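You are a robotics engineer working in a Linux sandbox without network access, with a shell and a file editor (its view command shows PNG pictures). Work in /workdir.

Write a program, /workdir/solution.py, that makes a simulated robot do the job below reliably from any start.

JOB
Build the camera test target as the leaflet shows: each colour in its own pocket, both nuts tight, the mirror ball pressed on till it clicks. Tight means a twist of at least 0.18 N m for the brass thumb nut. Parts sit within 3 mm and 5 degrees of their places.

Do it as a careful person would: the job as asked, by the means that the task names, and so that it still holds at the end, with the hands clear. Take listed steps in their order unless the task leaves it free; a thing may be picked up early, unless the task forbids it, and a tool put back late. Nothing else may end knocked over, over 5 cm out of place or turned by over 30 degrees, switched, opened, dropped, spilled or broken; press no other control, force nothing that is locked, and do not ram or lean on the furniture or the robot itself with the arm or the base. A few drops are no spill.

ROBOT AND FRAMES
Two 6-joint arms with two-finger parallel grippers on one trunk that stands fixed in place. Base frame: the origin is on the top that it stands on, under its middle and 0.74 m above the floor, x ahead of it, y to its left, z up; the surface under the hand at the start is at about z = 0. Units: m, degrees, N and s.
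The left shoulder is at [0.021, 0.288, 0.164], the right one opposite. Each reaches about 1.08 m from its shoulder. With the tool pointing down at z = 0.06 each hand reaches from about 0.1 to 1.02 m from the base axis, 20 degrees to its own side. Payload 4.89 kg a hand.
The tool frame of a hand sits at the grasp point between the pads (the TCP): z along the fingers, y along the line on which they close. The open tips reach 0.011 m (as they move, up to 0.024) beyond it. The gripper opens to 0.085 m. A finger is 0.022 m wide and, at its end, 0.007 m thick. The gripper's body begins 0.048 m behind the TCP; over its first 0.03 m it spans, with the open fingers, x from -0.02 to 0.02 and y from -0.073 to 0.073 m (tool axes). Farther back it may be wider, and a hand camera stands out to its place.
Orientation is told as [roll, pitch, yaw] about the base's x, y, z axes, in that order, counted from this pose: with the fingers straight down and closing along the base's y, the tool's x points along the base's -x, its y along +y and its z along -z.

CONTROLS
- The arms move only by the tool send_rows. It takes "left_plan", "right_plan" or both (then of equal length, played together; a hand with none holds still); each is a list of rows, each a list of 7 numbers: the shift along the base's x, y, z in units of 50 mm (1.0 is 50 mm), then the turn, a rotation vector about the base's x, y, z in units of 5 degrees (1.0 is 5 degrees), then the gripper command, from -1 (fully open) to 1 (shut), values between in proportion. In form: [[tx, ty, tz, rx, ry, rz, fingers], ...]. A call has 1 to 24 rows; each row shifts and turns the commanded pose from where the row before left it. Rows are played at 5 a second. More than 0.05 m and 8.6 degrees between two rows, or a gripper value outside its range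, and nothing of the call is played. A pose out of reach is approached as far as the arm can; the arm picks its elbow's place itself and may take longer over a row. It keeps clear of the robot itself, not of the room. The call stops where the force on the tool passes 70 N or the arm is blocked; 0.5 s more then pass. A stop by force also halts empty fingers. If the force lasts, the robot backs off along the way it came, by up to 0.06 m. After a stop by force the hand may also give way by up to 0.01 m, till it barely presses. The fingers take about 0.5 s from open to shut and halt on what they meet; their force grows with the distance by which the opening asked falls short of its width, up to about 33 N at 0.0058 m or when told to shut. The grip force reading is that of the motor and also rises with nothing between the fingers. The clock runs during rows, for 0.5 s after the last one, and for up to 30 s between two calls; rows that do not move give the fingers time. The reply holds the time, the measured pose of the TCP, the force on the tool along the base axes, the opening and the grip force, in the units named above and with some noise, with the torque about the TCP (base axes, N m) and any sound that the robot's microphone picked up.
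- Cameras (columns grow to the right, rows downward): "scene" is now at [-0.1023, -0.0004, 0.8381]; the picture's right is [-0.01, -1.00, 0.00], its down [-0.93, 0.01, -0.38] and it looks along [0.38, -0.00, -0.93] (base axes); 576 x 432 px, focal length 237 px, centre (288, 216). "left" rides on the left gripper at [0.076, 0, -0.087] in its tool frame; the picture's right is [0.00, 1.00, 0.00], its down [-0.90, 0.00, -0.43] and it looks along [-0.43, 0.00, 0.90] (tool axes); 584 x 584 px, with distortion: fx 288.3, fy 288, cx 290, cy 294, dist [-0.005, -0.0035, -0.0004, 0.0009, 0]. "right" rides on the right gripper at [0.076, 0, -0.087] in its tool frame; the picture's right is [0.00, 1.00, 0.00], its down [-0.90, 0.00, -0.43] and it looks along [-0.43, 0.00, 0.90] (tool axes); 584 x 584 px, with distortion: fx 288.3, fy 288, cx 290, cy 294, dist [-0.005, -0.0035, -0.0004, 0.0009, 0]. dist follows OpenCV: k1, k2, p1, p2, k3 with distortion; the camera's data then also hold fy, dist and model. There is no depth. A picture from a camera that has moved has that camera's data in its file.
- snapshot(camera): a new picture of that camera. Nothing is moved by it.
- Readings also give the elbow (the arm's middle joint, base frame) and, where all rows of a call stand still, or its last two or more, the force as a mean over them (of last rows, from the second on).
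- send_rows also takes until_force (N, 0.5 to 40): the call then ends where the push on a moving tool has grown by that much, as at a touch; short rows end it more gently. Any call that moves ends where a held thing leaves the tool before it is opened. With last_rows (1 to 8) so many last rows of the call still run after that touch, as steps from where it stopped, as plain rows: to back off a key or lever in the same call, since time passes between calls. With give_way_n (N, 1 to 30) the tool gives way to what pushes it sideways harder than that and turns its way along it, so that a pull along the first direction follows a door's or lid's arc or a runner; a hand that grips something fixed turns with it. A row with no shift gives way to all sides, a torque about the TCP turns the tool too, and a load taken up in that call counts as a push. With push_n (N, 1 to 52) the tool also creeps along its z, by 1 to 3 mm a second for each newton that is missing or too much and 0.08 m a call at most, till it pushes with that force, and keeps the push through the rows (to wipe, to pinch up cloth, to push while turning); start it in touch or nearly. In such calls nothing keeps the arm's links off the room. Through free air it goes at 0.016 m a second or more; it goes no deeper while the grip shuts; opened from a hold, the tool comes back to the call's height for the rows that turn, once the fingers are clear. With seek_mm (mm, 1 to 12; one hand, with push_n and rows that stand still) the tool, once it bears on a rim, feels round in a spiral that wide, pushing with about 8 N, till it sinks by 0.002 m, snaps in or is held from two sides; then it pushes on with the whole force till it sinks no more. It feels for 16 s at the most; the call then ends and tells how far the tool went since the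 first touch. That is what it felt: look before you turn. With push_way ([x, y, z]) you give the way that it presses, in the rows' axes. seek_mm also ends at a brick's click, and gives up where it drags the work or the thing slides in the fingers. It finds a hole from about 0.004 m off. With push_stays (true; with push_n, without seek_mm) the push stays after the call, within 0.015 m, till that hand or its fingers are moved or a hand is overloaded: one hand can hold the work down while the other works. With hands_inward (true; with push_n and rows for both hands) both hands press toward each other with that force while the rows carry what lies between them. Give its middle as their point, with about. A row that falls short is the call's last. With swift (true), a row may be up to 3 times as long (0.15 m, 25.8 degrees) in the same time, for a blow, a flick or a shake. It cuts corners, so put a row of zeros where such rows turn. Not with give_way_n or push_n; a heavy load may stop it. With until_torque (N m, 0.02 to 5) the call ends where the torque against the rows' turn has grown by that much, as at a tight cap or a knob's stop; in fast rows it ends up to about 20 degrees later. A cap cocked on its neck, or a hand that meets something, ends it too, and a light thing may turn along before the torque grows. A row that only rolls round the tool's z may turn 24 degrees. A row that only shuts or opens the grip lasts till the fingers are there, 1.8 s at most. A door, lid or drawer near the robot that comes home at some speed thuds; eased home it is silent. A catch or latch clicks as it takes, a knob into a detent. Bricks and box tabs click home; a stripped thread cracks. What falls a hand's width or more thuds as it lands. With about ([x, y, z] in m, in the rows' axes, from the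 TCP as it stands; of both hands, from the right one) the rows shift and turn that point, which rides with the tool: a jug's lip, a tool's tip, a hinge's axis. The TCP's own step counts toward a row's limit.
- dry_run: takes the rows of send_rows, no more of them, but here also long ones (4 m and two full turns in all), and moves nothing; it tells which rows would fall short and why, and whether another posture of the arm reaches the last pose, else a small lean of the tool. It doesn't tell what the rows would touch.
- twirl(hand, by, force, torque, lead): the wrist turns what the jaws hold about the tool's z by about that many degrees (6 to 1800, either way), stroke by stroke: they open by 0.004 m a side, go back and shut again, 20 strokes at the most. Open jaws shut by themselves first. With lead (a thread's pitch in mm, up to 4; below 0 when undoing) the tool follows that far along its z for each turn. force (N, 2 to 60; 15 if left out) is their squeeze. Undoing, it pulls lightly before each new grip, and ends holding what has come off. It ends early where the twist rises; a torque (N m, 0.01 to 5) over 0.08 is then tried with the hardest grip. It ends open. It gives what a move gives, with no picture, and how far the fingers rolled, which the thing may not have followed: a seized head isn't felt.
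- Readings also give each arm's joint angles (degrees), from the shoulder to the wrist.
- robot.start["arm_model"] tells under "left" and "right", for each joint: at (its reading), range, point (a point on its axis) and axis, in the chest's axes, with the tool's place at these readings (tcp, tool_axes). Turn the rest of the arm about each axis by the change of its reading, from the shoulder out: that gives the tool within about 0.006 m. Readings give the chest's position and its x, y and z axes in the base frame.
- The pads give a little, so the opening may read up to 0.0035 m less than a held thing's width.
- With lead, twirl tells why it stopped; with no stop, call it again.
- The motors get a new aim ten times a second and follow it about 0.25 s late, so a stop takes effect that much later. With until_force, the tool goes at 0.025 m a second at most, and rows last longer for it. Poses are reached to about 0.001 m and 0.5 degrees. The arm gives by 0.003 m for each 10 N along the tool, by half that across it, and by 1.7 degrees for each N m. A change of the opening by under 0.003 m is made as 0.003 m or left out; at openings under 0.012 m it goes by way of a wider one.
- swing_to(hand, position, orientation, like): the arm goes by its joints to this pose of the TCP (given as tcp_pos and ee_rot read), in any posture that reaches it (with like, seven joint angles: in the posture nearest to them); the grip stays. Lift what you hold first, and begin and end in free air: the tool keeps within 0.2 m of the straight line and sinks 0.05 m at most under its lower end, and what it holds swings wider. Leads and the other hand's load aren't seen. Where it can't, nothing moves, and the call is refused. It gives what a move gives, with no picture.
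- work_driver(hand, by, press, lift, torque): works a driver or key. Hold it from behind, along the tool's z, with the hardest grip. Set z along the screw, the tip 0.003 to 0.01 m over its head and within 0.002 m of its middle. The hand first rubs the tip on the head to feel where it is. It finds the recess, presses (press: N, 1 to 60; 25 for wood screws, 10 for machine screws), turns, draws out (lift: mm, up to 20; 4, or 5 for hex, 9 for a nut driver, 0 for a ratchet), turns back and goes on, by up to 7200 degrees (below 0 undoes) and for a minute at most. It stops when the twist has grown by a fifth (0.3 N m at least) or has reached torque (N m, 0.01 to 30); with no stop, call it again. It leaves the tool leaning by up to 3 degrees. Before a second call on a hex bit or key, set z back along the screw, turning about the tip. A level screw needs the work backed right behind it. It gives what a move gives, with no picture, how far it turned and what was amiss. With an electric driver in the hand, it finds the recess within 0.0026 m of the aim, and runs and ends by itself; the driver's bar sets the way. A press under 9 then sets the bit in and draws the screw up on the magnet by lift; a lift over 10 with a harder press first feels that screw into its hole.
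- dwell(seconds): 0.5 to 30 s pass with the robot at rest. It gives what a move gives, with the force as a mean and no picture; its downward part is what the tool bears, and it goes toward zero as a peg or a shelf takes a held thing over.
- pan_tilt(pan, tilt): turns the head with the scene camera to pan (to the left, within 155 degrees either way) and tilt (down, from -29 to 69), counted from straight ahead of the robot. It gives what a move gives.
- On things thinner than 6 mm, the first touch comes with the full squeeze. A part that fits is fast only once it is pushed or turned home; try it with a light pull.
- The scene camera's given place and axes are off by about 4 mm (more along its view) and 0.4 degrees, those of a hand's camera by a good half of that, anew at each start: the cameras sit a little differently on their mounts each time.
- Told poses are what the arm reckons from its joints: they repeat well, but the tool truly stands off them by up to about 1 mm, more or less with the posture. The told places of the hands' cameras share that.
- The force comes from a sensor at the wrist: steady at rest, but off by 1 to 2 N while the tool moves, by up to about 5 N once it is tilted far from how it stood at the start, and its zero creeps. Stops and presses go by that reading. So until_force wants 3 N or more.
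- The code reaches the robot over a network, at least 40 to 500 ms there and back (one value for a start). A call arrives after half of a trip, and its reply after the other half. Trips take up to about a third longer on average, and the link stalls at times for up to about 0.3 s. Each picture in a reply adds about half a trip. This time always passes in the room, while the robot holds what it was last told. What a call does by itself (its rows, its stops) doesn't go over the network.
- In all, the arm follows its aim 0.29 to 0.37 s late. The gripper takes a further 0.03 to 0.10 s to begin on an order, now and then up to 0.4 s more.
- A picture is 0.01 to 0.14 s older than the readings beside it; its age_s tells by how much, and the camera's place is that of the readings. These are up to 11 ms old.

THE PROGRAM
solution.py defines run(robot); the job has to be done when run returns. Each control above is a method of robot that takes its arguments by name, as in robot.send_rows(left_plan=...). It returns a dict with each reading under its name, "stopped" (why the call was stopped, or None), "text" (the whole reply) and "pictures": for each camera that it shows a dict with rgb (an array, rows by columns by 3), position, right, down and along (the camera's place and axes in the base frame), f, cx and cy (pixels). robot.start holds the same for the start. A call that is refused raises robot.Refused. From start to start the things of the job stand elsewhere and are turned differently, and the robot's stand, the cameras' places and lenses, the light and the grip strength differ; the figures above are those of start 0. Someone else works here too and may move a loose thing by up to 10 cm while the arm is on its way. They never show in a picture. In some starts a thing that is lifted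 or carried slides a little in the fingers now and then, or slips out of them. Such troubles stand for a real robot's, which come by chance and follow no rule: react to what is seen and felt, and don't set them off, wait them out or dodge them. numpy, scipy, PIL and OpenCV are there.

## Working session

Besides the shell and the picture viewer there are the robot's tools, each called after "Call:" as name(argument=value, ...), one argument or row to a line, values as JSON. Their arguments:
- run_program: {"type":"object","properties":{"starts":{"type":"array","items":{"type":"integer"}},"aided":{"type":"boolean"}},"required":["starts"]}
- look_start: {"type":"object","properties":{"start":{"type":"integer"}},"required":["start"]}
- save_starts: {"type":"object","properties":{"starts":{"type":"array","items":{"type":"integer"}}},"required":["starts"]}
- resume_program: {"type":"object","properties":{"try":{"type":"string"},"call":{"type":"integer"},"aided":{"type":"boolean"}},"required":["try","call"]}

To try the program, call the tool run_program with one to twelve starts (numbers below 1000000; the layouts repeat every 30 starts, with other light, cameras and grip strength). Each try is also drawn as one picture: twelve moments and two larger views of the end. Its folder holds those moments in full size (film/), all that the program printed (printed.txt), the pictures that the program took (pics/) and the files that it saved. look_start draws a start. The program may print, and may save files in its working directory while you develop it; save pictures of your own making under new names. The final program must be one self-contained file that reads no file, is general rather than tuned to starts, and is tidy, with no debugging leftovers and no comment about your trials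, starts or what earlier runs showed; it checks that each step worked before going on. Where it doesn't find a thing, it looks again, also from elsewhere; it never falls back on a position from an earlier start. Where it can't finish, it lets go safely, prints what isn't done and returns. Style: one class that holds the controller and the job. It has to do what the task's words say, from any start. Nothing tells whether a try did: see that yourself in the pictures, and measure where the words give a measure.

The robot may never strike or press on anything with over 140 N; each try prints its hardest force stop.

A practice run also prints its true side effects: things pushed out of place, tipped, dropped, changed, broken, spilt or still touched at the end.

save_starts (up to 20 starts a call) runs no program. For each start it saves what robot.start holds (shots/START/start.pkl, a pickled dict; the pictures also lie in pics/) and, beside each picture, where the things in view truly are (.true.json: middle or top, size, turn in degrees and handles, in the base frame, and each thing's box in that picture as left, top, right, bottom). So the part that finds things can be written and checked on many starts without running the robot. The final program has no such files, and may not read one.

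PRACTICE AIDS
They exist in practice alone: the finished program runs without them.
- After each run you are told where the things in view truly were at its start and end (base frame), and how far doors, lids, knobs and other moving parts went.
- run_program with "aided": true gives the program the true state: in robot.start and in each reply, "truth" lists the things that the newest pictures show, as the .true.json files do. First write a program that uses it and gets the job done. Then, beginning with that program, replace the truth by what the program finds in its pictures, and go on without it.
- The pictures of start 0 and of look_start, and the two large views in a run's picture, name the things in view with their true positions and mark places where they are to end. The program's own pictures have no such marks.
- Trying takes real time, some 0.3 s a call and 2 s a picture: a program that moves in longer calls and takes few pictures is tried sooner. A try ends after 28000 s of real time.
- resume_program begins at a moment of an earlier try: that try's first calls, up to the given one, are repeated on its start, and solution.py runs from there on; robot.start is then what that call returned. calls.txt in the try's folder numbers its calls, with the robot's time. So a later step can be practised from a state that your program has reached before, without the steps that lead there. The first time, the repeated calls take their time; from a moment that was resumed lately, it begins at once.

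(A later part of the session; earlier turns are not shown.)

```bash
cd /workdir && cat src/p3_find.py
```

```text
    # ---------------------------------------------------------------- finding

    def look_at(self, hand, point, choices, distance):
        """A picture of the point, with the first of the hand's orientations that is safe and in reach."""
        self.work_with(hand)
        opening, cloud = self.opening[hand], self.obstacles()
        hull = np.vstack([corners(box) for box in gripper_boxes(opening)])

        def risk(pose):
            lowness = 1000 * max(0.05 - carried(tool_frame(pose), hull)[:, 2].min(), 0)
            danger = (self.rear_risk(pose, opening) + lowness) / 5 + self.crowding(raised(pose, -0.005), opening, cloud)
            return round(danger + self.strain(hand, pose) / 20) if danger < 4 else np.inf

        poses = [self.view_pose(hand, point, angles, distance) for angles in choices]
        wrists = np.array([carried(tool_frame(pose), WRIST) for pose in poses])
        risks = np.array([risk(pose) for pose in poses], float)
        for _ in range(30):
            best = risks.argmin()
            if risks[best] == np.inf:
                break
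            try:
                self.travel(hand, poses[best])
                return self.look(hand)
            except RuntimeError as trouble:
                if "reach" not in str(trouble):
                    raise
            risks += 0.6 * (np.linalg.norm(wrists - wrists[best], axis=1) < 0.06)
            risks[best] = np.inf
        raise RuntimeError("no place to look from is in reach")

    def look_down(self, hand, point, yaw, distance=0.22):
        choices = [(0, lean, turn) for lean in (0, 10, 20, 30) for turn in (yaw, 0, -45 * SIDE[hand], -90 * SIDE[hand])]
        return self.look_at(hand, point, choices, distance)

    def look_aslant(self, hand, point, slant, eyes, distance=0.21):
        """A picture along a line about `slant` degrees from the plumb line, and from the lines to the other eyes."""
        others = self.obstacles() - point
        others = others[(others[:, 2] > 0) & (np.linalg.norm(others[:, :2], axis=1) > 0.027)]

        def cost(angles):
            pose = self.view_pose(hand, point, angles, distance)
            ray = tool_frame(pose)[:3, :3] @ CLEAR_RAY
            alike = sum(max(1.2 * slant - angle_between(ray, point - eye), 0) for eye in eyes)
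            hidden = 2000 * max(0.018 - np.linalg.norm(np.cross(others, ray), axis=1).min(initial=1), 0)
            return (abs(angle_between(ray, (0, 0, -1)) - slant) + alike + hidden + self.strain(hand, pose)
                    + abs(angles[2] - self.aim[hand][5]) / 20 + self.chance.uniform(0, 3))

        low, high = YAW_RANGE[hand]
        choices = itertools.product(range(-45, 46, 15), range(-30, 46, 15), range(low + 25, high - 20, 30))
        return self.look_at(hand, point, sorted(choices, key=cost)[:150], distance)

    def look_round(self, hand, point, slant, count, eyes=(), distance=0.21):
        views = []
        for _ in range(count):
            views.append(self.look_aslant(hand, point, slant, [*eyes, *(view.told[:3, 3] for view in views)], distance))
        return views

    def surveys(self, hand, y):
        """Pairs of pictures from high up, each with the area that it covers: first near y, then farther off."""
        side = SIDE[hand]
        middles = [side * np.clip(side * y, -0.1, 0.21)] + sorted((0.21 * side, 0, -0.18 * side), key=lambda m: abs(m - y))
        for count, middle in enumerate(middles):
            x, height = (0.32, 0.32) if count % 2 == 0 else (0.29, 0.29)
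            views = []
            for across in sorted((middle - 0.09, middle + 0.09), key=lambda value: abs(value - self.aim[hand][1])):
                self.travel(hand, np.array([x + 0.04 * (side * across > 0.25) * (count % 2), across, height, 0, 0, 0]))
                views.append(self.look(hand))
            yield views, (0.07, self.rear + 0.08, middle - 0.33, middle + 0.33)

    def set_base(self, place):
        self.base = levelled(place)
        self.base[2, 3] = 0
        self.rear = max(self.rear, carried(place, corners([(-0.118, 0.118), (-0.09, 0.09), (0,)]))[:, 0].max() + 0.025)

    def search_base(self, hand):
        for views, area in self.surveys(hand, 0.08 * SIDE[hand]):
            for shown in (views, views[1:]):
                places = [self.fit(shown, "base", place, (0.005, 0.005, 0.004, 0.002, 0.002, 0.03))
                          for place in self.candidates(shown, "base", area, 3)]
                ratings = [self.rating(shown, "base", place) for place in places]
                if max(ratings, default=0) > PARTS["base"].plain:
                    return self.set_base(places[np.argmax(ratings)])
        raise RuntimeError("the base isn't to be seen")

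    def calibrate(self, hand):
        """Finds how the camera really sits on the hand, from five pictures of the base."""
        for attempt in range(3):
            if self.base is None or attempt:
                self.search_base(hand)
            middle = carried(self.base, (0, 0, PLATE_TOP))
            views = [self.look_at(hand, middle, [np.multiply(angles, share) for share in (1, 0.7, 0.4)], distance)
                     for angles, distance in (((0, 0, 0), 0.22), ((0, 0, 70), 0.24), ((25, 0, 0), 0.24),
                                              ((-25, 0, 0), 0.24), ((0, 0, -70), 0.20))]
            place = self.fit(views, "base", self.base, (0.005, 0.005, 0, 0, 0, 0.02), (10, 8, 5, 3, 2, 1.5, 1.5),
                             calibrate=True)
            if min(self.rating([view], "base", place) for view in views) > 0.6:
                labels = carried(place, corners([(-0.0815, -0.0425, 0.0425, 0.0815), (0.0435, 0.0825), (PLATE_TOP,)]))
                whites = [self.colour_at(view, labels) for view in views]
                self.white[hand] = np.median([white for white in whites if white is not None], 0)
                self.calibrated.add(hand)
                return self.set_base(place)
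            self.correction[hand] = np.eye(4)
        raise RuntimeError("the pictures of the base don't agree")

    def base_in(self, views):
        """Follows the base in these pictures; False if it isn't near where it was."""
        place = self.fit(views, "base", self.base, (0.003, 0.003, 0.0003, 0.001, 0.001, 0.02), (6, 4, 2.5, 1.5, 1.5))
        found = min(self.rating([view], "base", place) for view in views) > PARTS["base"].plain
        if found:
            self.set_base(place)
        return found

    def look_at_base(self, hand, both_sides=False, toward=(0, 0)):
        """Pictures of the base, aimed half way from its middle toward the given point of it."""
        for _ in range(3):
            middle = carried(self.base, (toward[0] / 2, toward[1] / 2, PLATE_TOP))
            if both_sides:
                views = [self.look_at(hand, middle, [(roll, 0, 0), (roll / 2, 0, 0), (0, 0, 3 * roll)], 0.22)
                         for roll in (-22, 22)]
            else:
                views = [self.look_down(hand, middle, np.clip(self.aim[hand][5], -70, 70))]
            if self.base_in(views):
                return views
            self.search_base(hand)
        raise RuntimeError("the base isn't plain to see")

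    def locate(self, views, shape, place):
        """The part's place near this one: level, unless the pictures plainly show it cocked or upside down."""
        part, reaches = PARTS[kind_of(shape)], (6, 4, 2.5, 1.5)
        cock = 0.005 / part.radius
        if tilt(place) > 5:
            pivot = frame(middle_of(kind_of(shape), place))
            return self.fit(views, shape, place, (0.003, 0.003, 0.002, cock / 4, cock / 4, 0.08), reaches, pivot)
        places = [self.fit(views, shape, levelled(place), (0.003, 0.003, 0.002, cock / 20, cock / 20, 0.08), reaches)]
        if shape == "nut":
            flipped = places[0] @ frame((0, 0, 2 * part.middle), (np.pi, 0, 0))
            places.append(self.fit(views, shape, flipped, (0.003, 0.003, 0.004, cock / 20, cock / 20, 0.08), reaches))
            return max(places, key=lambda other: self.rating(views, shape, other))
        for x, y in ((cock, 0), (-cock, 0), (0, cock), (0, -cock)):
            guess = levelled(place) @ frame((0, 0, 0.003), (x, y, 0))
            places.append(self.fit(views, shape, guess, (0.004, 0.004, 0.004, cock, cock, 0.08), reaches))
        return max(places, key=lambda other: self.rating(views, shape, other) * (1 if other is places[0] else 0.8))

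    def top_colour(self, views, kind, place):
        """The colour of the part's top, from the view with the least glare."""
        part = PARTS[kind]
        ring = carried(place, circle((0, 0, part.face), 0.008 if kind == "nut" else 0.011, 12)[:, :3])
        if toppled(place):
            ring = circle(middle_of(kind, place), 0.006, 12)[:, :3]
        colours = [colour / self.white[view.hand] for view in views
                   for colour in [self.colour_at(view, ring)] if colour is not None]
        return min(colours, key=np.sum, default=np.zeros(3))

    def off_colour(self, name, views, place):
        """How far the colour at this place is from the named part's, allowing for sheen and shade; under 1 it may be that."""
        kind = kind_of(name)
        if kind not in ("block", "nut"):
            return 0.0
        colour = self.top_colour(views, kind, place) + 0.001
        if kind == "nut":
            return 0.0 if colour[0] > 1.5 * colour[2] else 2.0
        sheens = np.arange(0, 0.35, 0.05)
        models = np.add(COLOURS[name], sheens[:, None])
        shades = colour.sum() / models.sum(1)
        distances = np.linalg.norm(np.sqrt(colour / shades[:, None]) - np.sqrt(models), axis=1)
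        return (distances / 0.35 + 1.2 * sheens + 0.4 * np.log(shades) ** 2).min()

    def misfit(self, name, views, place):
        """How little the thing at this place looks like the named part; under 1 it may be that part."""
        kind = kind_of(name)
        doubts = (1 - self.rating(views, kind, place)) / (1 - PARTS[kind].plain), self.off_colour(name, views, place)
        return max(doubts) if max(doubts) > 1 else 0.3 * doubts[0] + 0.7 * doubts[1]

    def is_free(self, kind, place):
        """Whether a loose part can lie there: not inside the base, nor where one of its kind is built in."""
        x, y, z = carried(inverse(self.base), place[:3, 3])
        if kind != "ball" and abs(x) < 0.105 and abs(y) < 0.08 and z < 0.005:
            return False
        return all(np.hypot(x - SEATS[name][0], y - SEATS[name][1]) > 0.012 for name in self.seated if kind_of(name) == kind)

    def sightings(self, views, area, kind):
        """The free places in the area at which the pictures show the most of an upright part of this kind."""
        places = [self.fit(views, kind, place, (0.004, 0.004, 0.004, 0.01, 0.01, 0.1))
                  for place in self.candidates(views, kind, area, 4 if kind == "mask" else 20)]
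        distinct = []
        for place in sorted(places, key=lambda place: -self.rating(views, kind, place)):
            if self.is_free(kind, place) and all(apart(place, other) > 0.02 for other in distinct):
                distinct.append(place)
        return distinct

    def note_parts(self, views, area, kind):
        """Notes where the loose parts of one kind stand in these pictures."""
        names = [name for name in SEATS if kind_of(name) == kind and name not in self.seated]
        distinct = self.sightings(views, area, kind)
        misfits = np.minimum([[self.misfit(name, views, place) for place in distinct] for name in names], 1)
        stayed = [[name in self.places and apart(place, self.places[name]) < 0.01 for place in distinct] for name in names]
        for row, column in zip(*linear_sum_assignment((misfits - 0.2 * np.array(stayed)).reshape(len(names), -1))):
            name, place = names[row], distinct[column]
            in_all = all(self.agreement(view, kind, place)[1] > 0.8 for view in views)
            if misfits[row, column] < 1 and (in_all or name not in self.places):
                self.places[name] = place
                self.homes.setdefault(name, place)

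    def colour_spots(self, views, area, name):
        """The points in the area at which the pictures agree best on a small patch of the part's colour."""
        xs, ys = np.arange(*area[:2], 0.002), np.arange(*area[2:], 0.002)
        levels = np.arange(0.008, 0.05, 0.005)
        wanted, scores = np.array(COLOURS[name]), []
        for level in levels:
            points = np.dstack([*np.meshgrid(xs, ys), np.full((len(ys), len(xs)), level)])
            alike, count = 1, 0
            for view in views:
                pixels = self.project(view, self.camera(view), points)
                colour = self.sample(view.image, pixels) / self.white[view.hand] + 0.01
                hue = np.linalg.norm(colour / colour.sum(2, keepdims=True) - wanted / wanted.sum(), axis=2) / 0.1
                brightness = np.log(colour.sum(2) / wanted.sum()) / (0.5 if kind_of(name) == "block" else 1.5)
                shown = self.sample(view.free, pixels, cv2.INTER_NEAREST) > 0
                alike, count = np.minimum(alike, np.where(shown, np.exp(-hue ** 2 - brightness ** 2), 1)), count + shown
            alike = alike * count / len(views)
            scores.append(cv2.GaussianBlur(alike, (0, 0), 4) - cv2.GaussianBlur(alike, (0, 0), 12))
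        score, spots = np.max(scores, 0) * np.where(xs < self.rear + 0.02, 1, 0.3), []
        while len(spots) < 8 and score.max() > 0.06:
            row, column = np.unravel_index(score.argmax(), score.shape)
            spots.append(np.array([xs[column], ys[row], levels[np.argmax(scores, 0)[row, column]]]))
            cv2.circle(score, (int(column), int(row)), 12, 0, -1)
        return spots

    def resting_place(self, views, kind, middle, yaw):
        """Of all the ways in which a part can rest with its middle near this point, the one that the pictures show."""
        part = PARTS[kind]
        turns = [(yaw + turn, 0, 0) for turn in (range(0, 90, 18) if kind == "block" else [0])]
        turns += [(azimuth, rest, (yaw - azimuth) * (kind == "mask")) for rest in part.rests + part.props
                  for azimuth in (range(0, 360, 24) if rest < 180 else [0])]
        places = []
        for turn in turns:
            guess = frame(middle, Rotation.from_euler("ZYZ", turn, degrees=True).as_rotvec()) @ frame((0, 0, -part.middle))
            cock = 0.15 if turn[1] % 180 else 0.01
            pivot = frame(middle, (0, 0, np.radians(turn[0])))
            places.append(self.fit(views, kind, guess, (0.004, 0.004, 0.005, cock / 3, cock, 0.2), (8, 5, 3, 2, 1.5), pivot))
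        return max(places, key=lambda place: self.rating(views, kind, place) + 0.04 * (tilt(place) < 2))

    def suspects(self, views, area, name):
        """The places in the area at which the part may rest, likeliest first."""
        kind = kind_of(name)
        others = [middle_of(kind_of(other), place) for other, place in self.known_places().items()]

        def is_new(point):
            return all(np.linalg.norm(point - other) > 0.015 for other in others)

        sighted = sorted(self.sightings(views, area, kind), key=lambda place: self.misfit(name, views, place))
        guesses = [(middle_of(kind, place), heading(place)) for place in sighted if is_new(middle_of(kind, place))][:3]
        if name in COLOURS:
            guesses += [(spot, 0) for spot in self.colour_spots(views, area, name) if is_new(spot)][:4]
        places = [self.resting_place(views, kind, *guess) for guess in guesses]
        return sorted((place for place in places if is_new(middle_of(kind, place))),
                      key=lambda place: self.misfit(name, views, place))

    def examine(self, hand, name, spot):
        """Looks at the spot from three sides, and notes the part's place if it rests near there."""
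        try:
            views = self.look_round(hand, spot, 35, 3, distance=0.25 if name == "mask" else 0.21)
        except RuntimeError as trouble:
            print(f"{name}: {trouble}")
            return
        for place in self.suspects(views, np.repeat(spot[:2], 2) + [-0.03, 0.03, -0.03, 0.03], name)[:1]:
            self.note("spot", spot * 1e3, "%.2f" % self.misfit(name, views, place), place)
            if self.misfit(name, views, place) < 1 and self.rating(views, kind_of(name), place) > 0.34:
                self.places[name] = place
                self.homes.setdefault(name, place)

    def search(self, hand, name, y):
        """Finds a part that has been dropped or moved, in whatever way it now rests."""
        kind, tried = kind_of(name), []
        self.look_at_base(hand)
        for views, area in self.surveys(hand, y):
            self.base_in(views)
            self.note_parts(views, area, kind)
            self.places.pop(name, None)
            for place in self.suspects(views, area, name)[:2]:
                spot = middle_of(kind, place)
                if all(np.linalg.norm(spot - other) > 0.01 for other in tried):
                    tried.append(spot)
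                    self.examine(hand if SIDE[hand] * spot[1] > -0.2 else OTHER[hand], name, spot)
                    if name in self.places:
                        return
        raise RuntimeError("it isn't to be seen within reach")
```

```bash
cd /workdir && sed -n 1,260p src/p4_job.py
```

```text
    # ---------------------------------------------------------------- handling

    def grips(self, hand, name, place, lean, opening):
        """The poses with this lean that take the part at this place, each with its cost, cheapest first."""
        kind, (low, high) = kind_of(name), YAW_RANGE[hand]
        square, period = closing_yaw(kind, place)
        yaws = wrap(square) + period * np.arange(-4, 5) if period else np.arange(low, high, 15)
        cloud, ranked = self.obstacles(but=name), []
        for yaw in yaws[(yaws >= low) & (yaws <= high)]:
            pose = grip_pose(kind, place, yaw, lean)
            strain = self.strain(hand, pose)
            hold = carried(inverse(tool_frame(pose)) @ place, (0, 0, PARTS[kind].hold))
            if strain < 25 and (not toppled(place) or hold[2] < fingertip_reach(PARTS[kind].width) + 0.0005):
                spoilt = sum(np.abs((pose - other) / [0.02, 0.02, 0.02, 90, 90, 20]).max() < 1 for other in self.spoilt)
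                ranked.append(SimpleNamespace(pose=pose, cost=(
                    5 * self.crowding(pose, opening, cloud) + self.rear_risk(pose, opening) + 0.3 * strain
                    + abs(yaw + 10 * SIDE[hand]) / 25 + 10 * spoilt)))
        return sorted(ranked, key=lambda grip: grip.cost)

    def seat_grips(self, hand, name, lean):
        """The grips that seat a part which the hand holds upright at this lean; none if that is too steep."""
        part = PARTS[kind_of(name)]
        if not min(part.leans) - 8 < lean < max(part.leans) + 8:
            return []
        return self.grips(hand, name, self.seat(name), lean, part.release)

    def first_in_reach(self, hand, grips):
        lifted = raised(self.aim[hand], 0.05)
        return next((grip.pose for grip in grips[:8] if self.reachable(hand, lifted, raised(grip.pose, 0.1), grip.pose)), None)

    def plan_grip(self, hand, name, place):
        """The pose in which to take the part: one that suits its seat too, or else one in which to shift it."""
        part, plans, puts = PARTS[kind_of(name)], [], {}
        for lean in np.linspace(*LEAN_RANGE, 12) if toppled(place) else part.leans:
            for take in self.grips(hand, name, place, lean, part.approach)[:4]:
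                upright = round(upright_lean(inverse(tool_frame(take.pose)) @ place)) if toppled(place) else lean
                if upright not in puts:
                    puts[upright] = self.seat_grips(hand, name, upright)
                if puts[upright]:
                    rank = np.abs(np.subtract(part.leans, upright)).argmin()
                    plans.append((take.cost + 2 * rank + puts[upright][0].cost, [take], puts[upright]))
                steepness = abs(upright - np.clip(upright, *LEAN_RANGE))
                plans.append((take.cost + 60 + steepness / 2 + laying(kind_of(name), upright)[1], [take]))
        for _, *stages in sorted(plans, key=lambda plan: plan[0])[:40]:
            if all(self.first_in_reach(hand, grips) is not None for grips in stages):
                return stages[0][0].pose
        raise RuntimeError("it is out of reach")

    def close_look(self, hand, name, place, hover):
        """Pictures from near by that, with the one from the hover, show the part from different sides."""
        kind = kind_of(name)
        point = carried(place, (0, 0, PARTS[kind].face or 0.025))
        eye = carried(tool_frame(hover), self.mount[hand][:3, 3])
        slant, count = (45, 2) if kind == "ball" else (25, 1 + toppled(place))
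        return self.look_round(hand, point, slant, count, [eye], 0.24 if kind == "mask" else 0.205)

    def pick(self, hand, name):
        """Takes the part up; False, with the jaws still round it, if it is fast where it is."""
        kind = kind_of(name)
        part = PARTS[kind]
        self.work_with(hand)
        place = planned = self.places[name]
        grip = self.plan_grip(hand, name, place)
        self.spoilt.append(grip)
        lean = grip[4]
        rise = 0.048 if kind == "ball" else 0.035
        views = self.close_look(hand, name, place, raised(grip, rise))
        place = self.locate(views, kind, place)
        if self.rating(views, kind, place) < 0.9 * part.plain:
            raise RuntimeError("it isn't where it was")
        self.travel(hand, raised(grip_pose(kind, place, grip[5], lean), rise), opening=part.approach)
        self.unloaded = self.load(hand)
        views.append(self.look(hand))
        place = self.locate(views, kind, place)
        if (self.rating(views[-1:], kind, place) < 0.6 * part.plain or self.misfit(name, views, place) > 1
                or angle_between(place[:3, 2], planned[:3, 2]) > 25):
            raise RuntimeError("it isn't where it was")
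        square, period = closing_yaw(kind, place)
        grip = grip_pose(kind, place, grip[5] + (wrap(square - grip[5], period) if period else 0), lean)
        self.move(hand, raised(grip, rise - 0.008))
        self.move(hand, grip, until_force=5)
        if self.measured(hand)[2] > grip[2] + 0.004:
            raise RuntimeError("the fingers met something")
        if self.reading["stopped"]:
            self.move(hand, raised(self.aim[hand], 0.002))
        self.move(hand, opening=0)
        self.held = SimpleNamespace(name=name, kind=kind, source=place, pose=self.measured(hand),
                                    place=self.centred(kind, inverse(tool_frame(self.measured(hand))) @ place))
        del self.places[name]
        self.check_hold(hand)
        self.note("closed")
        if self.is_fast(hand):
            return False
        self.move(hand, raised(self.aim[hand], 0.011), step=0.008)
        self.check_hold(hand)
        self.spoilt.pop()
        self.note("lifted")
        return True

    def is_fast(self, hand):
        """Tries the gripped part with a light pull, and eases off again if it doesn't come up."""
        start = self.aim[hand]
        self.move(hand, raised(start, 0.004), rest=1)
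        self.note("  pull %.1f" % (self.load(hand) - self.unloaded))
        if self.load(hand) - self.unloaded < 5.5:
            return False
        self.move(hand, start)
        return True

    @staticmethod
    def centred(kind, held):
        """The part's place in the tool frame once the jaws have squared it up between them."""
        hold = (0, 0, PARTS[kind].hold)
        squared = frame(carried(held, hold) * [1, 0, 1], (0, np.arctan2(held[0, 2], held[2, 2]), 0))
        return squared @ frame(np.negative(hold))

    def check_hold(self, hand):
        if abs(self.gap(hand) - PARTS[self.held.kind].width) > 0.004:
            raise RuntimeError("it isn't in the fingers")

    def carry(self, hand, goal):
        """Brings the held part to the goal, no higher than it needs to clear what lies on the way."""
        cloud = self.obstacles()
        start, way = self.aim[hand][:2], goal[:2] - self.aim[hand][:2]
        along = np.clip((cloud[:, :2] - start) @ way / (way @ way + 1e-9), 0, 1)
        near = np.linalg.norm(cloud[:, :2] - start - along[:, None] * way, axis=1) < PARTS[self.held.kind].radius + 0.06
        hanging = max(pose[2] - carried(tool_frame(pose) @ self.held.place, PARTS[self.held.kind].body)[:, 2].min()
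                      for pose in (self.aim[hand], (self.aim[hand] + goal) / 2, goal))
        self.travel(hand, goal, level=cloud[near, 2].max(initial=0.03) + 0.012 + hanging)
        self.check_hold(hand)

    def follow_held(self, view):
        """Sees how the part now lies between the fingers, and strikes it out of the picture.

        One picture tells little about distance, so the part is taken to have sunk or shifted, but not both.
        """
        held, part = self.held, PARTS[self.held.kind]
        pivot = view.tool @ held.place @ frame((0, 0, part.hold))
        shape, close = held.kind, SimpleNamespace(**vars(view))
        if held.kind == "block":
            shape, close.free = "held block", np.ones_like(view.free)
        roll, pitch = {"nut": (0.005, 0.02), "ball": (0.1, 0.1)}.get(held.kind, (0.005, 0.03))
        sink_doubt, shift_doubt = (0.15, 0.04) if held.kind == "nut" else (0.04, 0.15)
        swings = corners([np.arange(-2, 3) * 0.18] * 2 + [[0]]) if held.kind == "ball" else [(0, 0, 0)]
        guesses = [(frame(), (0.0005, 0.0006, 0.0005, roll / 4, pitch / 4, 0.003), (2.5, 1.5, 1.5), 0)]
        guesses += [(frame((0, 0, z), swing), (0.0003, 0.0006, 0.002, roll, pitch, 0.005), (6, 4, 2.5, 1.5), sink_doubt)
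                    for z in (0, -0.005) for swing in swings]
        guesses += [(frame((x, 0, 0)), (0.003, 0.0006, 0.0003, roll, pitch, 0.005), (8, 5, 3, 2, 1.5), shift_doubt)
                    for x in (0, 0.003, -0.003, 0.007, -0.007)]
        places = [self.fit([close], shape, pivot @ slide @ frame((0, 0, -part.hold)), spread, reaches, pivot)
                  for slide, spread, reaches, _ in guesses]
        ratings = [self.rating([close], shape, place) - guess[-1] for place, guess in zip(places, guesses)]
        if max(ratings) < 0.15:
            raise RuntimeError("it lies askew in the fingers")
        place = places[np.argmax(ratings)]
        held.place = inverse(view.tool) @ place
        self.strike_out(view, carried(place, part.body), 4)

    def seat_pose(self, name, near):
        """The hand's pose, nearest to `near`, that brings the held part onto its seat."""
        seat = facing(self.seat(name), near[5], PARTS[kind_of(name)].period)
        return pose_of(seat @ inverse(self.held.place), near)

    def line_up(self, hand, name):
        """Carries the held part over its seat and looks at both; returns the pose that seats it."""
        part = PARTS[self.held.kind]
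        for _ in range(3):
            grips = self.seat_grips(hand, name, upright_lean(self.held.place))
            near = self.first_in_reach(hand, grips)
            if near is None:
                raise RuntimeError("its seat is out of reach" if grips else "it has to be set upright first")
            goal = self.seat_pose(name, near)
            self.carry(hand, raised(goal, part.lead + 0.018))
            view = self.look(hand)
            self.follow_held(view)
            place = self.fit([view], "base", self.base, (0.0005, 0.0005, 0.0002, 0.0005, 0.0005, 0.001), (3, 2, 1.5, 1.5))
            rating, share = self.agreement(view, "base", place)
            if share < 0.04 or rating > 0.5:
                self.base = place
                return self.seat_pose(name, goal)
            self.search_base(hand)
        raise RuntimeError("the base isn't plain to see")

    def above_seat(self, hand, name):
        return (tool_frame(self.measured(hand)) @ self.held.place)[2, 3] - SEATS[name][2]

    def put(self, hand, name):
        """Lowers the held part into its seat, feeling for the way in if it lands on the rim."""
        part = PARTS[self.held.kind]
        self.clicked = False
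        for attempt, nudge in enumerate(NUDGES if name == "ball" else NUDGES[:1] * 4):
            goal = self.line_up(hand, name) + [*nudge, 0, 0, 0, 0]
            self.move(hand, raised(goal, part.lead + 0.005), rest=2)
            self.move(hand, raised(goal, part.lead + 0.004), rest=1)
            self.unloaded = self.load(hand)
            self.move(hand, raised(goal, -0.004), until_force=5)
            if self.is_home(hand, name):
                return
            if name in STUDS or (attempt and name != "ball"):
                self.press(hand, rest=3, push_n=9, seek_mm=4)
                if self.is_home(hand, name):
                    return
            self.move(hand, raised(self.aim[hand], 0.015))
        raise RuntimeError("it doesn't go into its seat")

    def press(self, hand, *goals, **options):
        """Moves while pressing down, then eases off."""
        self.move(hand, *goals, push_way=[0, 0, -1], **options)
        self.move(hand, raised(self.aim[hand], GIVE * (self.unloaded - self.load(hand))))
        self.aim[hand] = self.measured(hand)

    def is_home(self, hand, name):
        """Whether the held part has sunk in; a nut is turned to catch its thread, and the ball pressed till it clicks."""
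        self.check_hold(hand)
        sunk = -0.004 < self.above_seat(hand, name) < PARTS[self.held.kind].play
        if name in STUDS:
            tool = tool_frame(self.aim[hand])
            axis = frame((tool @ self.held.place)[:3, 3])
            self.press(hand, pose_of(axis @ frame(turn=(0, 0, -0.45)) @ inverse(axis) @ tool, self.aim[hand]), turn=3, push_n=6)
            self.note("  turned %.1f" % (self.load(hand) - self.unloaded), "%.1f" % (1e3 * self.above_seat(hand, name)))
            return self.is_fast(hand)
        if name != "ball":
            return sunk
        for force in (18, 28):
            if sunk and not self.clicked:
                self.move(hand, raised(self.aim[hand], -0.014), until_force=force)
        return self.clicked

    def release(self, hand):
        self.move(hand, opening=PARTS[self.held.kind].release)
        self.held = None
        self.move(hand, raised(self.aim[hand], 0.05))

    def spare_places(self, name):
        """Where the part may be set down: on the floor of the trays, clear of the other parts; the mask at home."""
        if name == "mask":
            return [self.homes[name]]
        spots = [home for other, home in self.homes.items() if kind_of(other) in ("block", "nut")]
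        if "mask" in self.seated:
            spots += [self.homes["mask"] @ frame((x, 0, 0.004 - self.homes["mask"][2, 3])) for x in (-0.025, 0.025)]
        return [spot for spot in spots if all(apart(spot, other) > 0.045 for other in self.known_places().values())]

    def set_down(self, hand):
        """Sets the held part down upright or, if the hand can't lean so far, in the next best way that it can lie."""
        held, part = self.held, PARTS[self.held.kind]
        lean, rest = laying(held.kind, upright_lean(held.place))
        choices = []
        for spot in self.spare_places(held.name):
            for grip in self.grips(hand, held.name, levelled(spot), lean, part.release):
                points = carried(tool_frame(grip.pose) @ held.place, np.vstack([(0, 0, part.hold), part.body]))
                grip.pose[:3] += spot[:3, 3] - [*points[0, :2], points[:, 2].min()]
                grip.cost += 20 * np.linalg.norm(grip.pose[:2] - self.aim[hand][:2]) + self.chance.uniform(0, 3)
                if rest:
                    next_grip = np.r_[grip.pose[:4], sum(LEAN_RANGE) - lean, grip.pose[5]]
                    grip.cost += 0.3 * self.strain(hand, next_grip) + self.rear_risk(next_grip, part.approach)
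                choices.append(grip)
        goal = self.first_in_reach(hand, sorted(choices, key=lambda grip: grip.cost))
        goal = held.pose if goal is None else goal
        self.carry(hand, raised(goal, 0.02))
        self.move(hand, raised(goal, -0.012), until_force=4)
```

```bash
cd /workdir && sed -n 260,500p src/p4_job.py
```

```text
        self.move(hand, raised(goal, -0.012), until_force=4)

    def let_go(self, hand):
        """Frees the hand and lifts it clear."""
        if self.held is not None and self.gap(hand) > 0.006:
            try:
                self.set_down(hand)
            except RuntimeError as trouble:
                print(f"{self.held.name}: {trouble}")
                if self.gap(hand) > 0.006:
                    self.move(hand, raised(self.aim[hand], -self.aim[hand][2]), until_force=4)
        self.held = None
        self.move(hand, opening=max(self.opening[hand], min(self.gap(hand) + 0.012, OPEN), 0.04))
        self.move(hand, raised(self.aim[hand], np.clip(0.13 - self.aim[hand][2], 0, 0.1)))

    def sits(self, name, views):
        """Whether the pictures show the part on its seat."""
        kind = kind_of(name)
        shape = "sunk block" if kind == "block" else kind
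        seat = self.seat(name)
        place = self.locate(views, shape, seat)
        off = inverse(seat) @ place
        least = max(0.42, self.rating(views, "pocket", seat)) if kind == "block" else PARTS[kind].plain
        if (self.rating(views, shape, place) < least or self.off_colour(name, views, place) > 1
                or np.linalg.norm(off[:3, 3]) > 0.003 or tilt(off) > (2 if kind == "mask" else 7)):
            return False
        if name == "mask":
            self.mask_on_base = inverse(self.base) @ place
        return True

    def proves_to_sit(self, hand, name, views):
        """Whether these pictures show the part on its seat or, if they leave a doubt, three more from close by do."""
        middle, distance = middle_of(kind_of(name), self.seat(name)), 0.25 if name == "mask" else 0.21
        return self.sits(name, views) or self.sits(name, self.look_round(hand, middle, 30, 3, distance=distance))

    def confirm(self, hand, name):
        self.seated.add(name)
        if name == "mask":
            self.mask_on_base = frame(SEATS[name])
        if not self.proves_to_sit(hand, name, self.look_at_base(hand, both_sides=True, toward=SEATS[name])):
            raise RuntimeError("it doesn't sit right")

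    def clear_pocket(self, hand, name):
        """Takes another block that lies in this one's pocket back to the tray."""
        for other in POCKETS:
            if other != name and other in self.places and apart(self.places[other], self.seat(name)) < 0.03:
                self.pick(hand, other)
                self.let_go(hand)

    def install(self, name):
        """Takes the part from wherever it lies to its seat, and sees that it sits."""
        usual = "right" if name in POCKETS else "left"
        y, crossed = 0.25 * SIDE[usual], False
        for _ in range(15):
            hand = usual
            try:
                if name not in self.places:
                    self.search(usual, name, y)
                y = self.places[name][1, 3]
                hand = usual if (SIDE[usual] * y > -0.2) != crossed else OTHER[usual]
                self.clear_pocket(hand, name)
                if self.pick(hand, name):
                    self.put(hand, name)
                elif name in STUDS:
                    self.note_level(name, self.held.source)
                self.release(hand)
                y = self.base[1, 3]
                return self.confirm(hand, name)
            except RuntimeError as trouble:
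                print(f"{name}: {trouble}")
                carrying = self.held is not None
                self.let_go(self.working)
                y = self.aim[hand][1] if carrying else y
                crossed = "reach" in str(trouble) and not crossed
                self.seated.discard(name)
                self.places.pop(name, None)
                if name in STUDS:
                    self.turns[name] = 0
                if name == "mask":
                    self.mask_on_base = None
        raise RuntimeError(f"the {name} isn't in its place")

    # ---------------------------------------------------------------- screwing

    def note_level(self, name, place):
        self.turns[name] = np.clip((SEATS[name][2] - place[2, 3]) / PITCH, 0, MOST_TURNS)

    def over_nut(self, hand, name):
        """Brings the hand down round the nut; returns the yaws between which it is free to turn there."""
        self.look_at_base(hand)
        cloud, (low, high) = self.obstacles(but=name), YAW_RANGE[hand]
        spans = []
        for sweep in (165, 120, 75):
            for start in np.arange(high - 10, low + sweep, -15):
                poses = [grip_pose("nut", self.seat(name), yaw, 0) for yaw in np.linspace(start, start - sweep, 8)]
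                risk = max(self.rear_risk(pose, 0.034) + 3 * self.crowding(pose, 0.034, cloud) for pose in poses)
                spans.append((risk + abs(start - sweep / 2) / 30 - sweep / 20, poses))
        for _, poses in sorted(spans, key=lambda span: span[0]):
            if self.reachable(hand, raised(self.aim[hand], 0.05), raised(poses[0], 0.05), *poses):
                self.travel(hand, raised(poses[0], 0.03), level=0.1, opening=0.036)
                self.move(hand, poses[0], until_force=5)
                if self.measured(hand)[2] > poses[0][2] + 0.004:
                    raise RuntimeError("the fingers met something")
                return poses[0][5], poses[-1][5]
        raise RuntimeError("it is out of reach")

    def regrip_nut(self, hand, name, yaw, opening):
        """Takes the nut anew at this yaw; returns what the wrist reads as no twist."""
        if self.opening[hand] < 0.03:
            self.move(hand, opening=0.034)
        self.move(hand, grip_pose("nut", self.seat(name), yaw, 0), turn=22)
        no_twist = self.reading[hand + "_torque"][2]
        self.move(hand, opening=opening)
        if abs(self.gap(hand) - PARTS["nut"].width) > 0.004 or self.reading[hand + "_gripper_force"] < 10:
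            raise RuntimeError("it isn't between the fingers")
        return no_twist

    def turn_nut(self, hand, name, by, **options):
        """Turns the gripped nut clockwise, following it down its thread; returns why the hand stopped short, or None."""
        yaw = self.aim[hand][5]
        stopped = self.move(hand, self.aim[hand] - [0, 0, PITCH * by / 360, 0, 0, by], **options)
        self.turns[name] += (yaw - self.aim[hand][5]) / 360
        return stopped

    def spin(self, hand, name, first, last):
        """Spins the nut down till it nearly bears on the mask."""
        for _ in range(30):
            if self.turns[name] < FREE_TURNS - 0.1:
                self.regrip_nut(hand, name, first, 0.022)
                self.turn_nut(hand, name, min(first - last, 360 * (FREE_TURNS - self.turns[name])), turn=22)

    def twist(self, hand, name, first, last, torque):
        """Turns the nut in small steps, for two strokes at most; whether it came to hold this twist or to slip the pads."""
        for _ in range(2):
            no_twist, twists, stopped = self.regrip_nut(hand, name, first, 0), [0.0], None
            while self.aim[hand][5] > last + 3 and not stopped:
                stopped = self.turn_nut(hand, name, 15 if max(twists[-3:]) < 0.06 else 7, rest=1)
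                twists.append(self.reading[hand + "_torque"][2] - no_twist)
                if min(twists[-2:]) > torque or twists[-1] > torque + 0.1:
                    self.note(name, np.round(twists, 2).tolist())
                    return True
            self.note(name, np.round(twists, 2).tolist())
            if sorted(twists)[-2:][0] > TIGHT:
                return True
        return False

    def on_stud(self, hand, name):
        """Whether the nut is to be seen on its stud; notes at what level."""
        self.look_at_base(hand)
        middle = middle_of("nut", self.seat(name))
        views = self.look_round(hand, middle, 30, 3)
        place = self.resting_place(views, "nut", middle, 0)
        found = self.misfit(name, views, place) < 1 and apart(place, self.seat(name)) < 0.004 and not toppled(place)
        self.note_level(name, place if found else frame(SEATS[name]))
        return found

    def work_nut(self, name, torque):
        """Sets the nut on, spins it down and twists it, as far as it needs; whether it then holds this torque."""
        if name not in self.seated:
            self.install(name)
        hand = "left"
        try:
            span = self.over_nut(hand, name)
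            self.spin(hand, name, *span)
            holds = torque == 0 or self.twist(hand, name, *span, torque)
            self.move(hand, opening=0.036)
            self.move(hand, raised(self.aim[hand], 0.04))
        except RuntimeError as trouble:
            print(f"{name}: {trouble}")
            self.let_go(hand)
            if not self.on_stud(hand, name):
                self.seated.discard(name)
            return False
        return holds

    def screw_nuts(self):
        """Brings both nuts down and tightens them by turns, so that the mask stays level."""
        for torque in TWISTS:
            waiting = list(STUDS)
            for _ in range(10):
                waiting = [name for name in waiting if not self.work_nut(name, torque)]
            if waiting:
                raise RuntimeError(f"the {waiting[0]} isn't tight")

    # ---------------------------------------------------------------- the job

    def note(self, *words):
        pass

    def get_ready(self):
        for hand in SIDE:
            self.move(hand, raised(self.aim[hand], max(0.38 - self.aim[hand][2], 0)))
            self.park(hand)
        for hand, kinds in (("left", ("mask", "nut", "ball")), ("right", ("block",))):
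            self.calibrate(hand)
            views, area = next(self.surveys(hand, 0.25 * SIDE[hand]))
            for kind in kinds:
                self.note_parts(views, area, kind)

    def fill_pockets(self):
        for _ in range(3):
            for name in POCKETS:
                if name not in self.seated:
                    self.install(name)
            views = self.look_at_base("right", both_sides=True)
            self.seated = {name for name in POCKETS if self.proves_to_sit("right", name, views)}
            grey, white = (self.top_colour(views, "block", self.seat(name)).sum()
                           for name in ("grey block", "white block"))
            if grey > 1.3 * white:
                self.seated -= {"grey block", "white block"}
            if len(self.seated) == len(POCKETS):
                return
        raise RuntimeError("not every block sits in its pocket")

    def build(self):
        steps = [("the pockets filled", self.fill_pockets), ("the mask laid on", lambda: self.install("mask")),
                 ("both nuts tight", self.screw_nuts), ("the mirror ball pressed on", lambda: self.install("ball"))]
        try:
            self.get_ready()
            while steps:
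                steps[0][1]()
                steps.pop(0)
        except (RuntimeError, self.robot.Refused) as trouble:
            print(f"Stopped: {trouble}. Not done: {', '.join(label for label, _ in steps)}.")
            if self.working:
                self.let_go(self.working)
        else:
            print("The camera test target is built.")
        if self.working:
            self.park(self.working)


def run(robot):
    TargetBuilder(robot).build()
```

```bash
cd /workdir && ls runs | tail -12 && cat tmp/x_drop.py tmp/ev.sh tmp/ev2.sh tmp/off.py tmp/resume.py && grep -n -v "held\|base \|above" runs/037_start101/log.txt | cut -c1-190 | sed -n 60,150p
```

```text
036_start90
036_start91
036_start92
036_start93
036_start94
036_start95
036_start96
036_start97
037_start100
037_start101
037_start98
037_start99

class Dropper(Dev):
    EXTRA = False
    def carry(s, hand, goal):
        n = s.held.name
        if s.todo.get(n, 0) > 0 and apart(frame(goal[:3]), frame(s.aim[hand][:3])) > .08:
            s.todo[n] -= 1
            real = s.move
            def move(h, *goals, **k):
                s.move = real; del s.move
                poses = s.path(h, list(goals), .045, 8)[:60]
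                cut = max(2, int(len(poses) * s.rng.uniform(.15, .9)))
                rows = s.rows(h, poses[:cut + 1]) 
                for r in rows[-2:]: r[6] = 1 - 2 * (PARTS[s.held.kind].width + .012) / OPEN
                for i in range(0, len(rows), 24)[::1]: s.reading = s.robot.send_rows(**{h + '_plan': rows[i:i + 24]})
                s.aim[h] = s.measured(h); s.move(h, raised(s.aim[h], .05), opening=.07); s.move(h, opening=0); s.look(h)
                s.note('DROP', n, s.aim[h][:3] * 1e3, s.truth(n))
                return 'dropped'
            s.move = move
        return super().carry(hand, goal)
    def screw_nuts(s):
        for n in STUDS: s.install(n)
def run(robot):
    j = Dropper(Tap(robot)); j.rng = np.random.default_rng(int(abs(robot.start['left_tcp_pos'][0]) * 1e4))
    j.todo = {'green block': 1, 'white block': 1, 'mask': 1, 'first nut': 1, 'second nut': 1, 'ball': 2}
    try: j.build()
    except Exception: log(traceback.format_exc()); print('CRASH')
    pickle.dump(Dev.V, open('views.pkl', 'wb'))
for d in "$@"; do echo == $d; grep "^>>\|DROP\|spot\|Error\|False" $d/log.txt | sed 's/  */ /g; s/stopped in row [0-9]* ([a-z]* hand): //; s/; the comm.*//; s/the hand stopped on its way//; s/ [0-9]*s v/ v/' | grep -v "worked.*0.09 False\|is built" | cut -c1-140 | head -${N:-24}; done
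for d in "$@"; do echo == $d; grep "^>>\|DROP\|spot\|Error\|picked.*\(nut\|ball\)" $d/log.txt | sed 's/  */ /g; s/stopped in row [0-9]* ([a-z]* hand): //; s/; the comm.*//; s/the hand stopped on its way//; s/ [0-9]*s v/ v/; s/spot \[[^]]*\]/spot/; s/picked True/pick/; s/\(\.[0-9]\)[0-9]\([] ]\)/\1\2/g' | grep -v "(dropped)" | cut -c1-120 | tail -n +${S:-1} | head -${N:-24}; done
import pickle,glob,sys,time,re,os
import numpy as np
exec(''.join(open(f).read() for f in sorted(glob.glob('/workdir/src/p*.py'))))
np.set_printoptions(precision=2,suppress=True,linewidth=160)
class Fake:
    def __init__(s,d):
        s.d=d; s.start=pickle.load(open('/workdir/shots/%d/start.pkl'%(int(d.split('start')[-1])%30),'rb'))
    def snapshot(s,camera):
        p=dict(s.v['pic']); p['rgb']=cv2.imread(f"{s.d}/{s.v['name']}.png")[:,:,::-1].copy(); return {'pictures':{camera:p}}
def job(d):
    j=TargetBuilder(Fake(d)); j.V=pickle.load(open(d+'/views.pkl','rb')); j.T={}
    for v in j.V:
        for t in v.get('truth') or []: j.T[t['name']+(str(round(t['centre'][1],2)) if 'nut' in t['name'] else '')]=t
    return j
def see(j,v):
    j.robot.v=v; j.reading={v['hand']+'_finger_gap':v['gap']}; return j.look(v['hand'])
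def tplace(t): return frame(t['centre'][:2]+[t['foot_top_z'][0]],(0,0,np.radians(t['yaw'])))
def diff(p,t,per=360): return np.r_[(p[:3,3]-tplace(t)[:3,3])*1e3,wrap(heading(p)-t['yaw'],per),tilt(p)]
def draw(j,view,items,sc=2,box=None):
    im=(np.clip(view.image/255,0,1)**.7*255).astype(np.uint8); im[view.free==0]=im[view.free==0]*[1,1,.5]+[0,0,80]
    im=cv2.resize(im,None,fx=sc,fy=sc,interpolation=cv2.INTER_CUBIC); P=[]
    for kind,place in items:
        px=j.visible_edges(view,j.camera(view),kind,place)[1]; P.append(px)
        for p in px: cv2.circle(im,(int(round((p[0]+.5)*sc-.5)),int(round((p[1]+.5)*sc-.5))),1,(255,0,255),-1)
    if box:
        c=(np.vstack(P).mean(0)*sc).astype(int) if len(np.vstack(P)) else np.array([292*sc]*2); c=np.clip(c,box,584*sc-box); im=im[c[1]-box:c[1]+box,c[0]-box:c[0]+box]
    return im[::-1,::-1,::-1].copy()
def sheet(ims,c,f='/workdir/tmp/a.png'):
    ims=list(ims)
    while len(ims)%c: ims.append(0*ims[0])
    cv2.imwrite(f,np.vstack([np.hstack(ims[i:i+c]) for i in range(0,len(ims),c)]))
def at(j,k):
    v=j.V[k]; j.correction[v['hand']]=v['corr']; j.calibrated={'left','right'}; j.base=v['base']; j.seated=set(v['seated']); j.mask_on_base=v['mob']; j.places=dict(v['places']); j.white=v['white']
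    j.held=SimpleNamespace(**v['held']) if v['held'] else None
    return see(j,v)
def rel(a, b):
    d = inverse(a) @ b; return np.r_[d[:3, 3] * 1e3, np.degrees(cv2.Rodrigues(d[:3, :3])[0].ravel())]
def at(j,k):
    v=j.V[k]; vars(j).update(pickle.loads(pickle.dumps(v['state']))); return see(j,v)
# resume.py DIR VIEW 'code using j' : builds solution.py that restores the state of that view; prints the call to resume at
import sys,pickle,subprocess,base64,zlib,textwrap
d,k,code=sys.argv[1],int(sys.argv[2]),sys.argv[3]
if code.endswith('.py'): code=open(code).read()
v=pickle.load(open(d+'/views.pkl','rb'))[k]
blob=base64.b64encode(zlib.compress(pickle.dumps(v['state']))).decode()
open('/workdir/tmp/x_resume.py','w').write(f'''
def run(robot):
    import base64, zlib
    j = Dev.__new__(Dev); j.robot = Tap(robot); j.robot.n = {v['call']}
    j.clicked = False; j.spoilt = []; j.chance = np.random.default_rng(0)
    vars(j).update(pickle.loads(zlib.decompress(base64.b64decode("{blob}"))))
    j.reading = j.robot.dwell(seconds=0.5)
    try:
{textwrap.indent(code,' '*8)}
    except Exception: log(traceback.format_exc()); print('CRASH')
    pickle.dump(Dev.V, open('views.pkl', 'wb'))
''')
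subprocess.run(['python3','/workdir/src/build.py','/workdir/tmp/x_resume.py']); print('call',v['call'])
81:   [445 650s v96] spot [226.67 280.28   9.15] 0.14 [ 227.36  280.67   20.89 -179.93  179.79] az 6 T(227 281 f4 y150 t180)
82:   [459 673s v99]   pull 1.5
83:   [460 674s v99] picked True first nut left [ 227.17  280.74   20.54 -179.94  178.92] pose [ -17.4 -165. ] 0.026
84:>> first nut: it has to be set upright first
85:   [477 704s v102] found {'second': [195, 320, 4, 0], 'first': [297, 290, 6, 0]}
86:   [486 722s v105] spot [297.4  291.03  17.33] 0.18 [ 303.51  300.35   16.66 -120.44   89.47] az -121 T(300 293 f-1 y-31 t90)
87:   [502 748s v108]   pull 1.3
88:   [503 749s v108] picked True first nut left [ 303.43  300.33   16.94 -120.06   89.44] pose [-26.2  59.7] 0.024
89:>> first nut: it has to be set upright first
90:   [519 776s v111] found {'second': [194, 320, 3, 0], 'first': [295, 290, 3, 0]}
91:   [528 793s v114] spot [295.45 289.75  13.31] 0.14 [296.6  289.58   4.28  -0.02   0.19] az 1 T(297 290 f4 y112 t0)
92:   [540 812s v116]   pull 0.7
93:   [541 813s v116] picked True first nut left [296.55 289.67   4.75  -0.02   0.4 ] pose [ 25.  -15.1] 0.0255
98:   [550 824s v117]   turned 0.1 1.0
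99:   [551 826s v117]   pull 12.4
100:   [560 837s v119]   sits first nut True [-0.03  0.41 -0.61  0.2   0.86  0.  ] r0.63 T(233 136 f38 y85 t0)
101:   [573 852s v121]   pull 1.2
102:   [574 854s v121] picked True second nut left [196.04 320.32   4.65   1.53   0.49] pose [30.1 -0.1] 0.026
103:   [580 859s v122] DROP second nut [210.53 276.63 149.25] T(200 286 f4 y-91 t0)
104:>> second nut: the hand stopped on its way (dropped)
105:   [591 872s v125] found {'second': [198, 286, 5, 0]}
106:   [600 891s v128] spot [198.59 285.77  15.15] 0.13 [199.78 286.42   3.93  -0.03   0.34] az 180 T(200 286 f4 y-91 t0)
107:   [617 910s v130]   pull 0.9
108:   [618 912s v130] picked True second nut left [200.24 286.48   4.22  -0.04   0.22] pose [  24.9 -105. ] 0.0267
113:   [627 925s v131]   turned 0.6 1.2
114:   [628 926s v131]   pull 10.7
115:   [637 938s v133]   sits second nut True [ 0.35  1.1   0.33 -0.03  0.48 -0.01] r0.59 T(229 -72 f38 y-18 t0)
116:>> ball: it isn't where it was
117:   [656 963s v138] found {'ball': [236, 132, -18, 0]}
118:   [670 983s v141] spot [ 306.05 -110.78   12.64] 0.22 [ 264.92 -109.24    7.51    3.46   73.85] az 4 T(294 -108 f-16 y125 t77)
119:>> ball: the fingers met something
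120:   [704 1025s v147] found {'ball': [305, -106, -24, 0]}
121:   [713 1043s v150] spot [ 304.48 -106.07   18.84] 0.13 [ 264.37 -111.91   11.11    6.5    77.35] az 7 T(294 -108 f-16 y125 t77)
122:>> ball: the fingers met something
123:   [752 1087s v156] found {'ball': [305, -106, -24, 0]}
124:   [761 1106s v159] spot [ 304.67 -106.13   18.7 ] 0.14 [ 264.44 -111.84   11.06    6.53   77.14] az 7 T(294 -108 f-16 y125 t77)
125:>> ball: the fingers met something
126:   [785 1145s v165] found {'ball': [305, -106, -23, 0]}
127:   [799 1164s v168] spot [ 304.43 -106.23   19.4 ] 0.15 [ 264.4  -111.93   11.18    6.64   77.14] az 7 T(294 -108 f-16 y125 t77)
128:>> ball: the fingers met something
129:   [843 1209s v174] found {'ball': [305, -106, -23, 0]}
130:   [857 1230s v177] spot [ 304.58 -106.3    19.58] 0.17 [ 264.26 -111.88   11.02    6.85   77.47] az 7 T(294 -108 f-16 y125 t77)
131:>> ball: the fingers met something
132:   [891 1273s v183] found {'ball': [305, -106, -23, 0]}
133:   [910 1294s v186] spot [ 304.47 -106.15   20.74] 0.14 [ 264.45 -111.89   11.1     6.5    77.08] az 7 T(294 -108 f-16 y125 t77)
134:>> ball: the fingers met something
135:   [934 1333s v192] found {'ball': [305, -106, -23, 0]}
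136:   [943 1352s v195] spot [ 304.5  -106.02   19.54] 0.15 [ 264.37 -111.97   10.91    6.62   77.3 ] az 7 T(294 -108 f-16 y125 t77)
137:>> ball: the fingers met something
138:   [972 1394s v201] found {'ball': [307, -105, -28, 0]}
139:   [986 1413s v204] spot [ 304.74 -106.16   18.32] 0.14 [ 264.34 -111.65   11.01    6.17   76.85] az 7 T(294 -108 f-16 y125 t77)
140:>> ball: the fingers met something
141:   [1011 1452s v210] found {'ball': [305, -106, -22, 0]}
142:   [1025 1472s v213] spot [ 304.58 -106.54   19.84] 0.21 [ 264.75 -110.15    8.08    4.61   74.84] az 5 T(294 -108 f-16 y125 t77)
143:>> ball: the fingers met something
144:   [1074 1517s v219] found {'ball': [304, -106, -22, 0]}
145:   [1083 1535s v222] spot [ 304.2  -106.03   21.42] 0.12 [ 264.26 -111.92   10.96    6.53   77.32] az 7 T(294 -108 f-16 y125 t77)
146:>> ball: the fingers met something
147:   [1117 1579s v228] found {'ball': [305, -106, -23, 0]}
148:   [1126 1598s v231] spot [ 304.5  -106.33   19.18] 0.23 [ 265.68 -107.12    4.21    1.25   69.68] az 2 T(294 -108 f-16 y125 t77)
149:>> ball: the fingers met something
150:   [1170 1642s v237] found {'ball': [305, -106, -22, 0]}
151:   [1179 1661s v240] spot [ 304.75 -106.48   19.58] 0.17 [ 264.05 -111.84   11.12    6.75   77.63] az 7 T(294 -108 f-16 y125 t77)
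152:>> ball: the fingers met something
153:   [1218 1705s v246] found {'ball': [305, -106, -23, 0]}
154:   [1227 1723s v249] spot [ 304.45 -106.2    20.86] 0.16 [ 264.38 -112.02   11.1     6.89   77.28] az 8 T(294 -108 f-16 y125 t77)
155:>> ball: the fingers met something
156:   [1261 1766s v255] found {'ball': [305, -106, -23, 0]}
157:   [1275 1788s v258] spot [ 304.39 -106.22   19.78] 0.15 [ 264.32 -111.96   11.      6.53   77.07] az 7 T(294 -108 f-16 y125 t77)
158:>> ball: the fingers met something
159:>> Stopped: the ball isn't in its place. Not done: the mirror ball pressed on.
```

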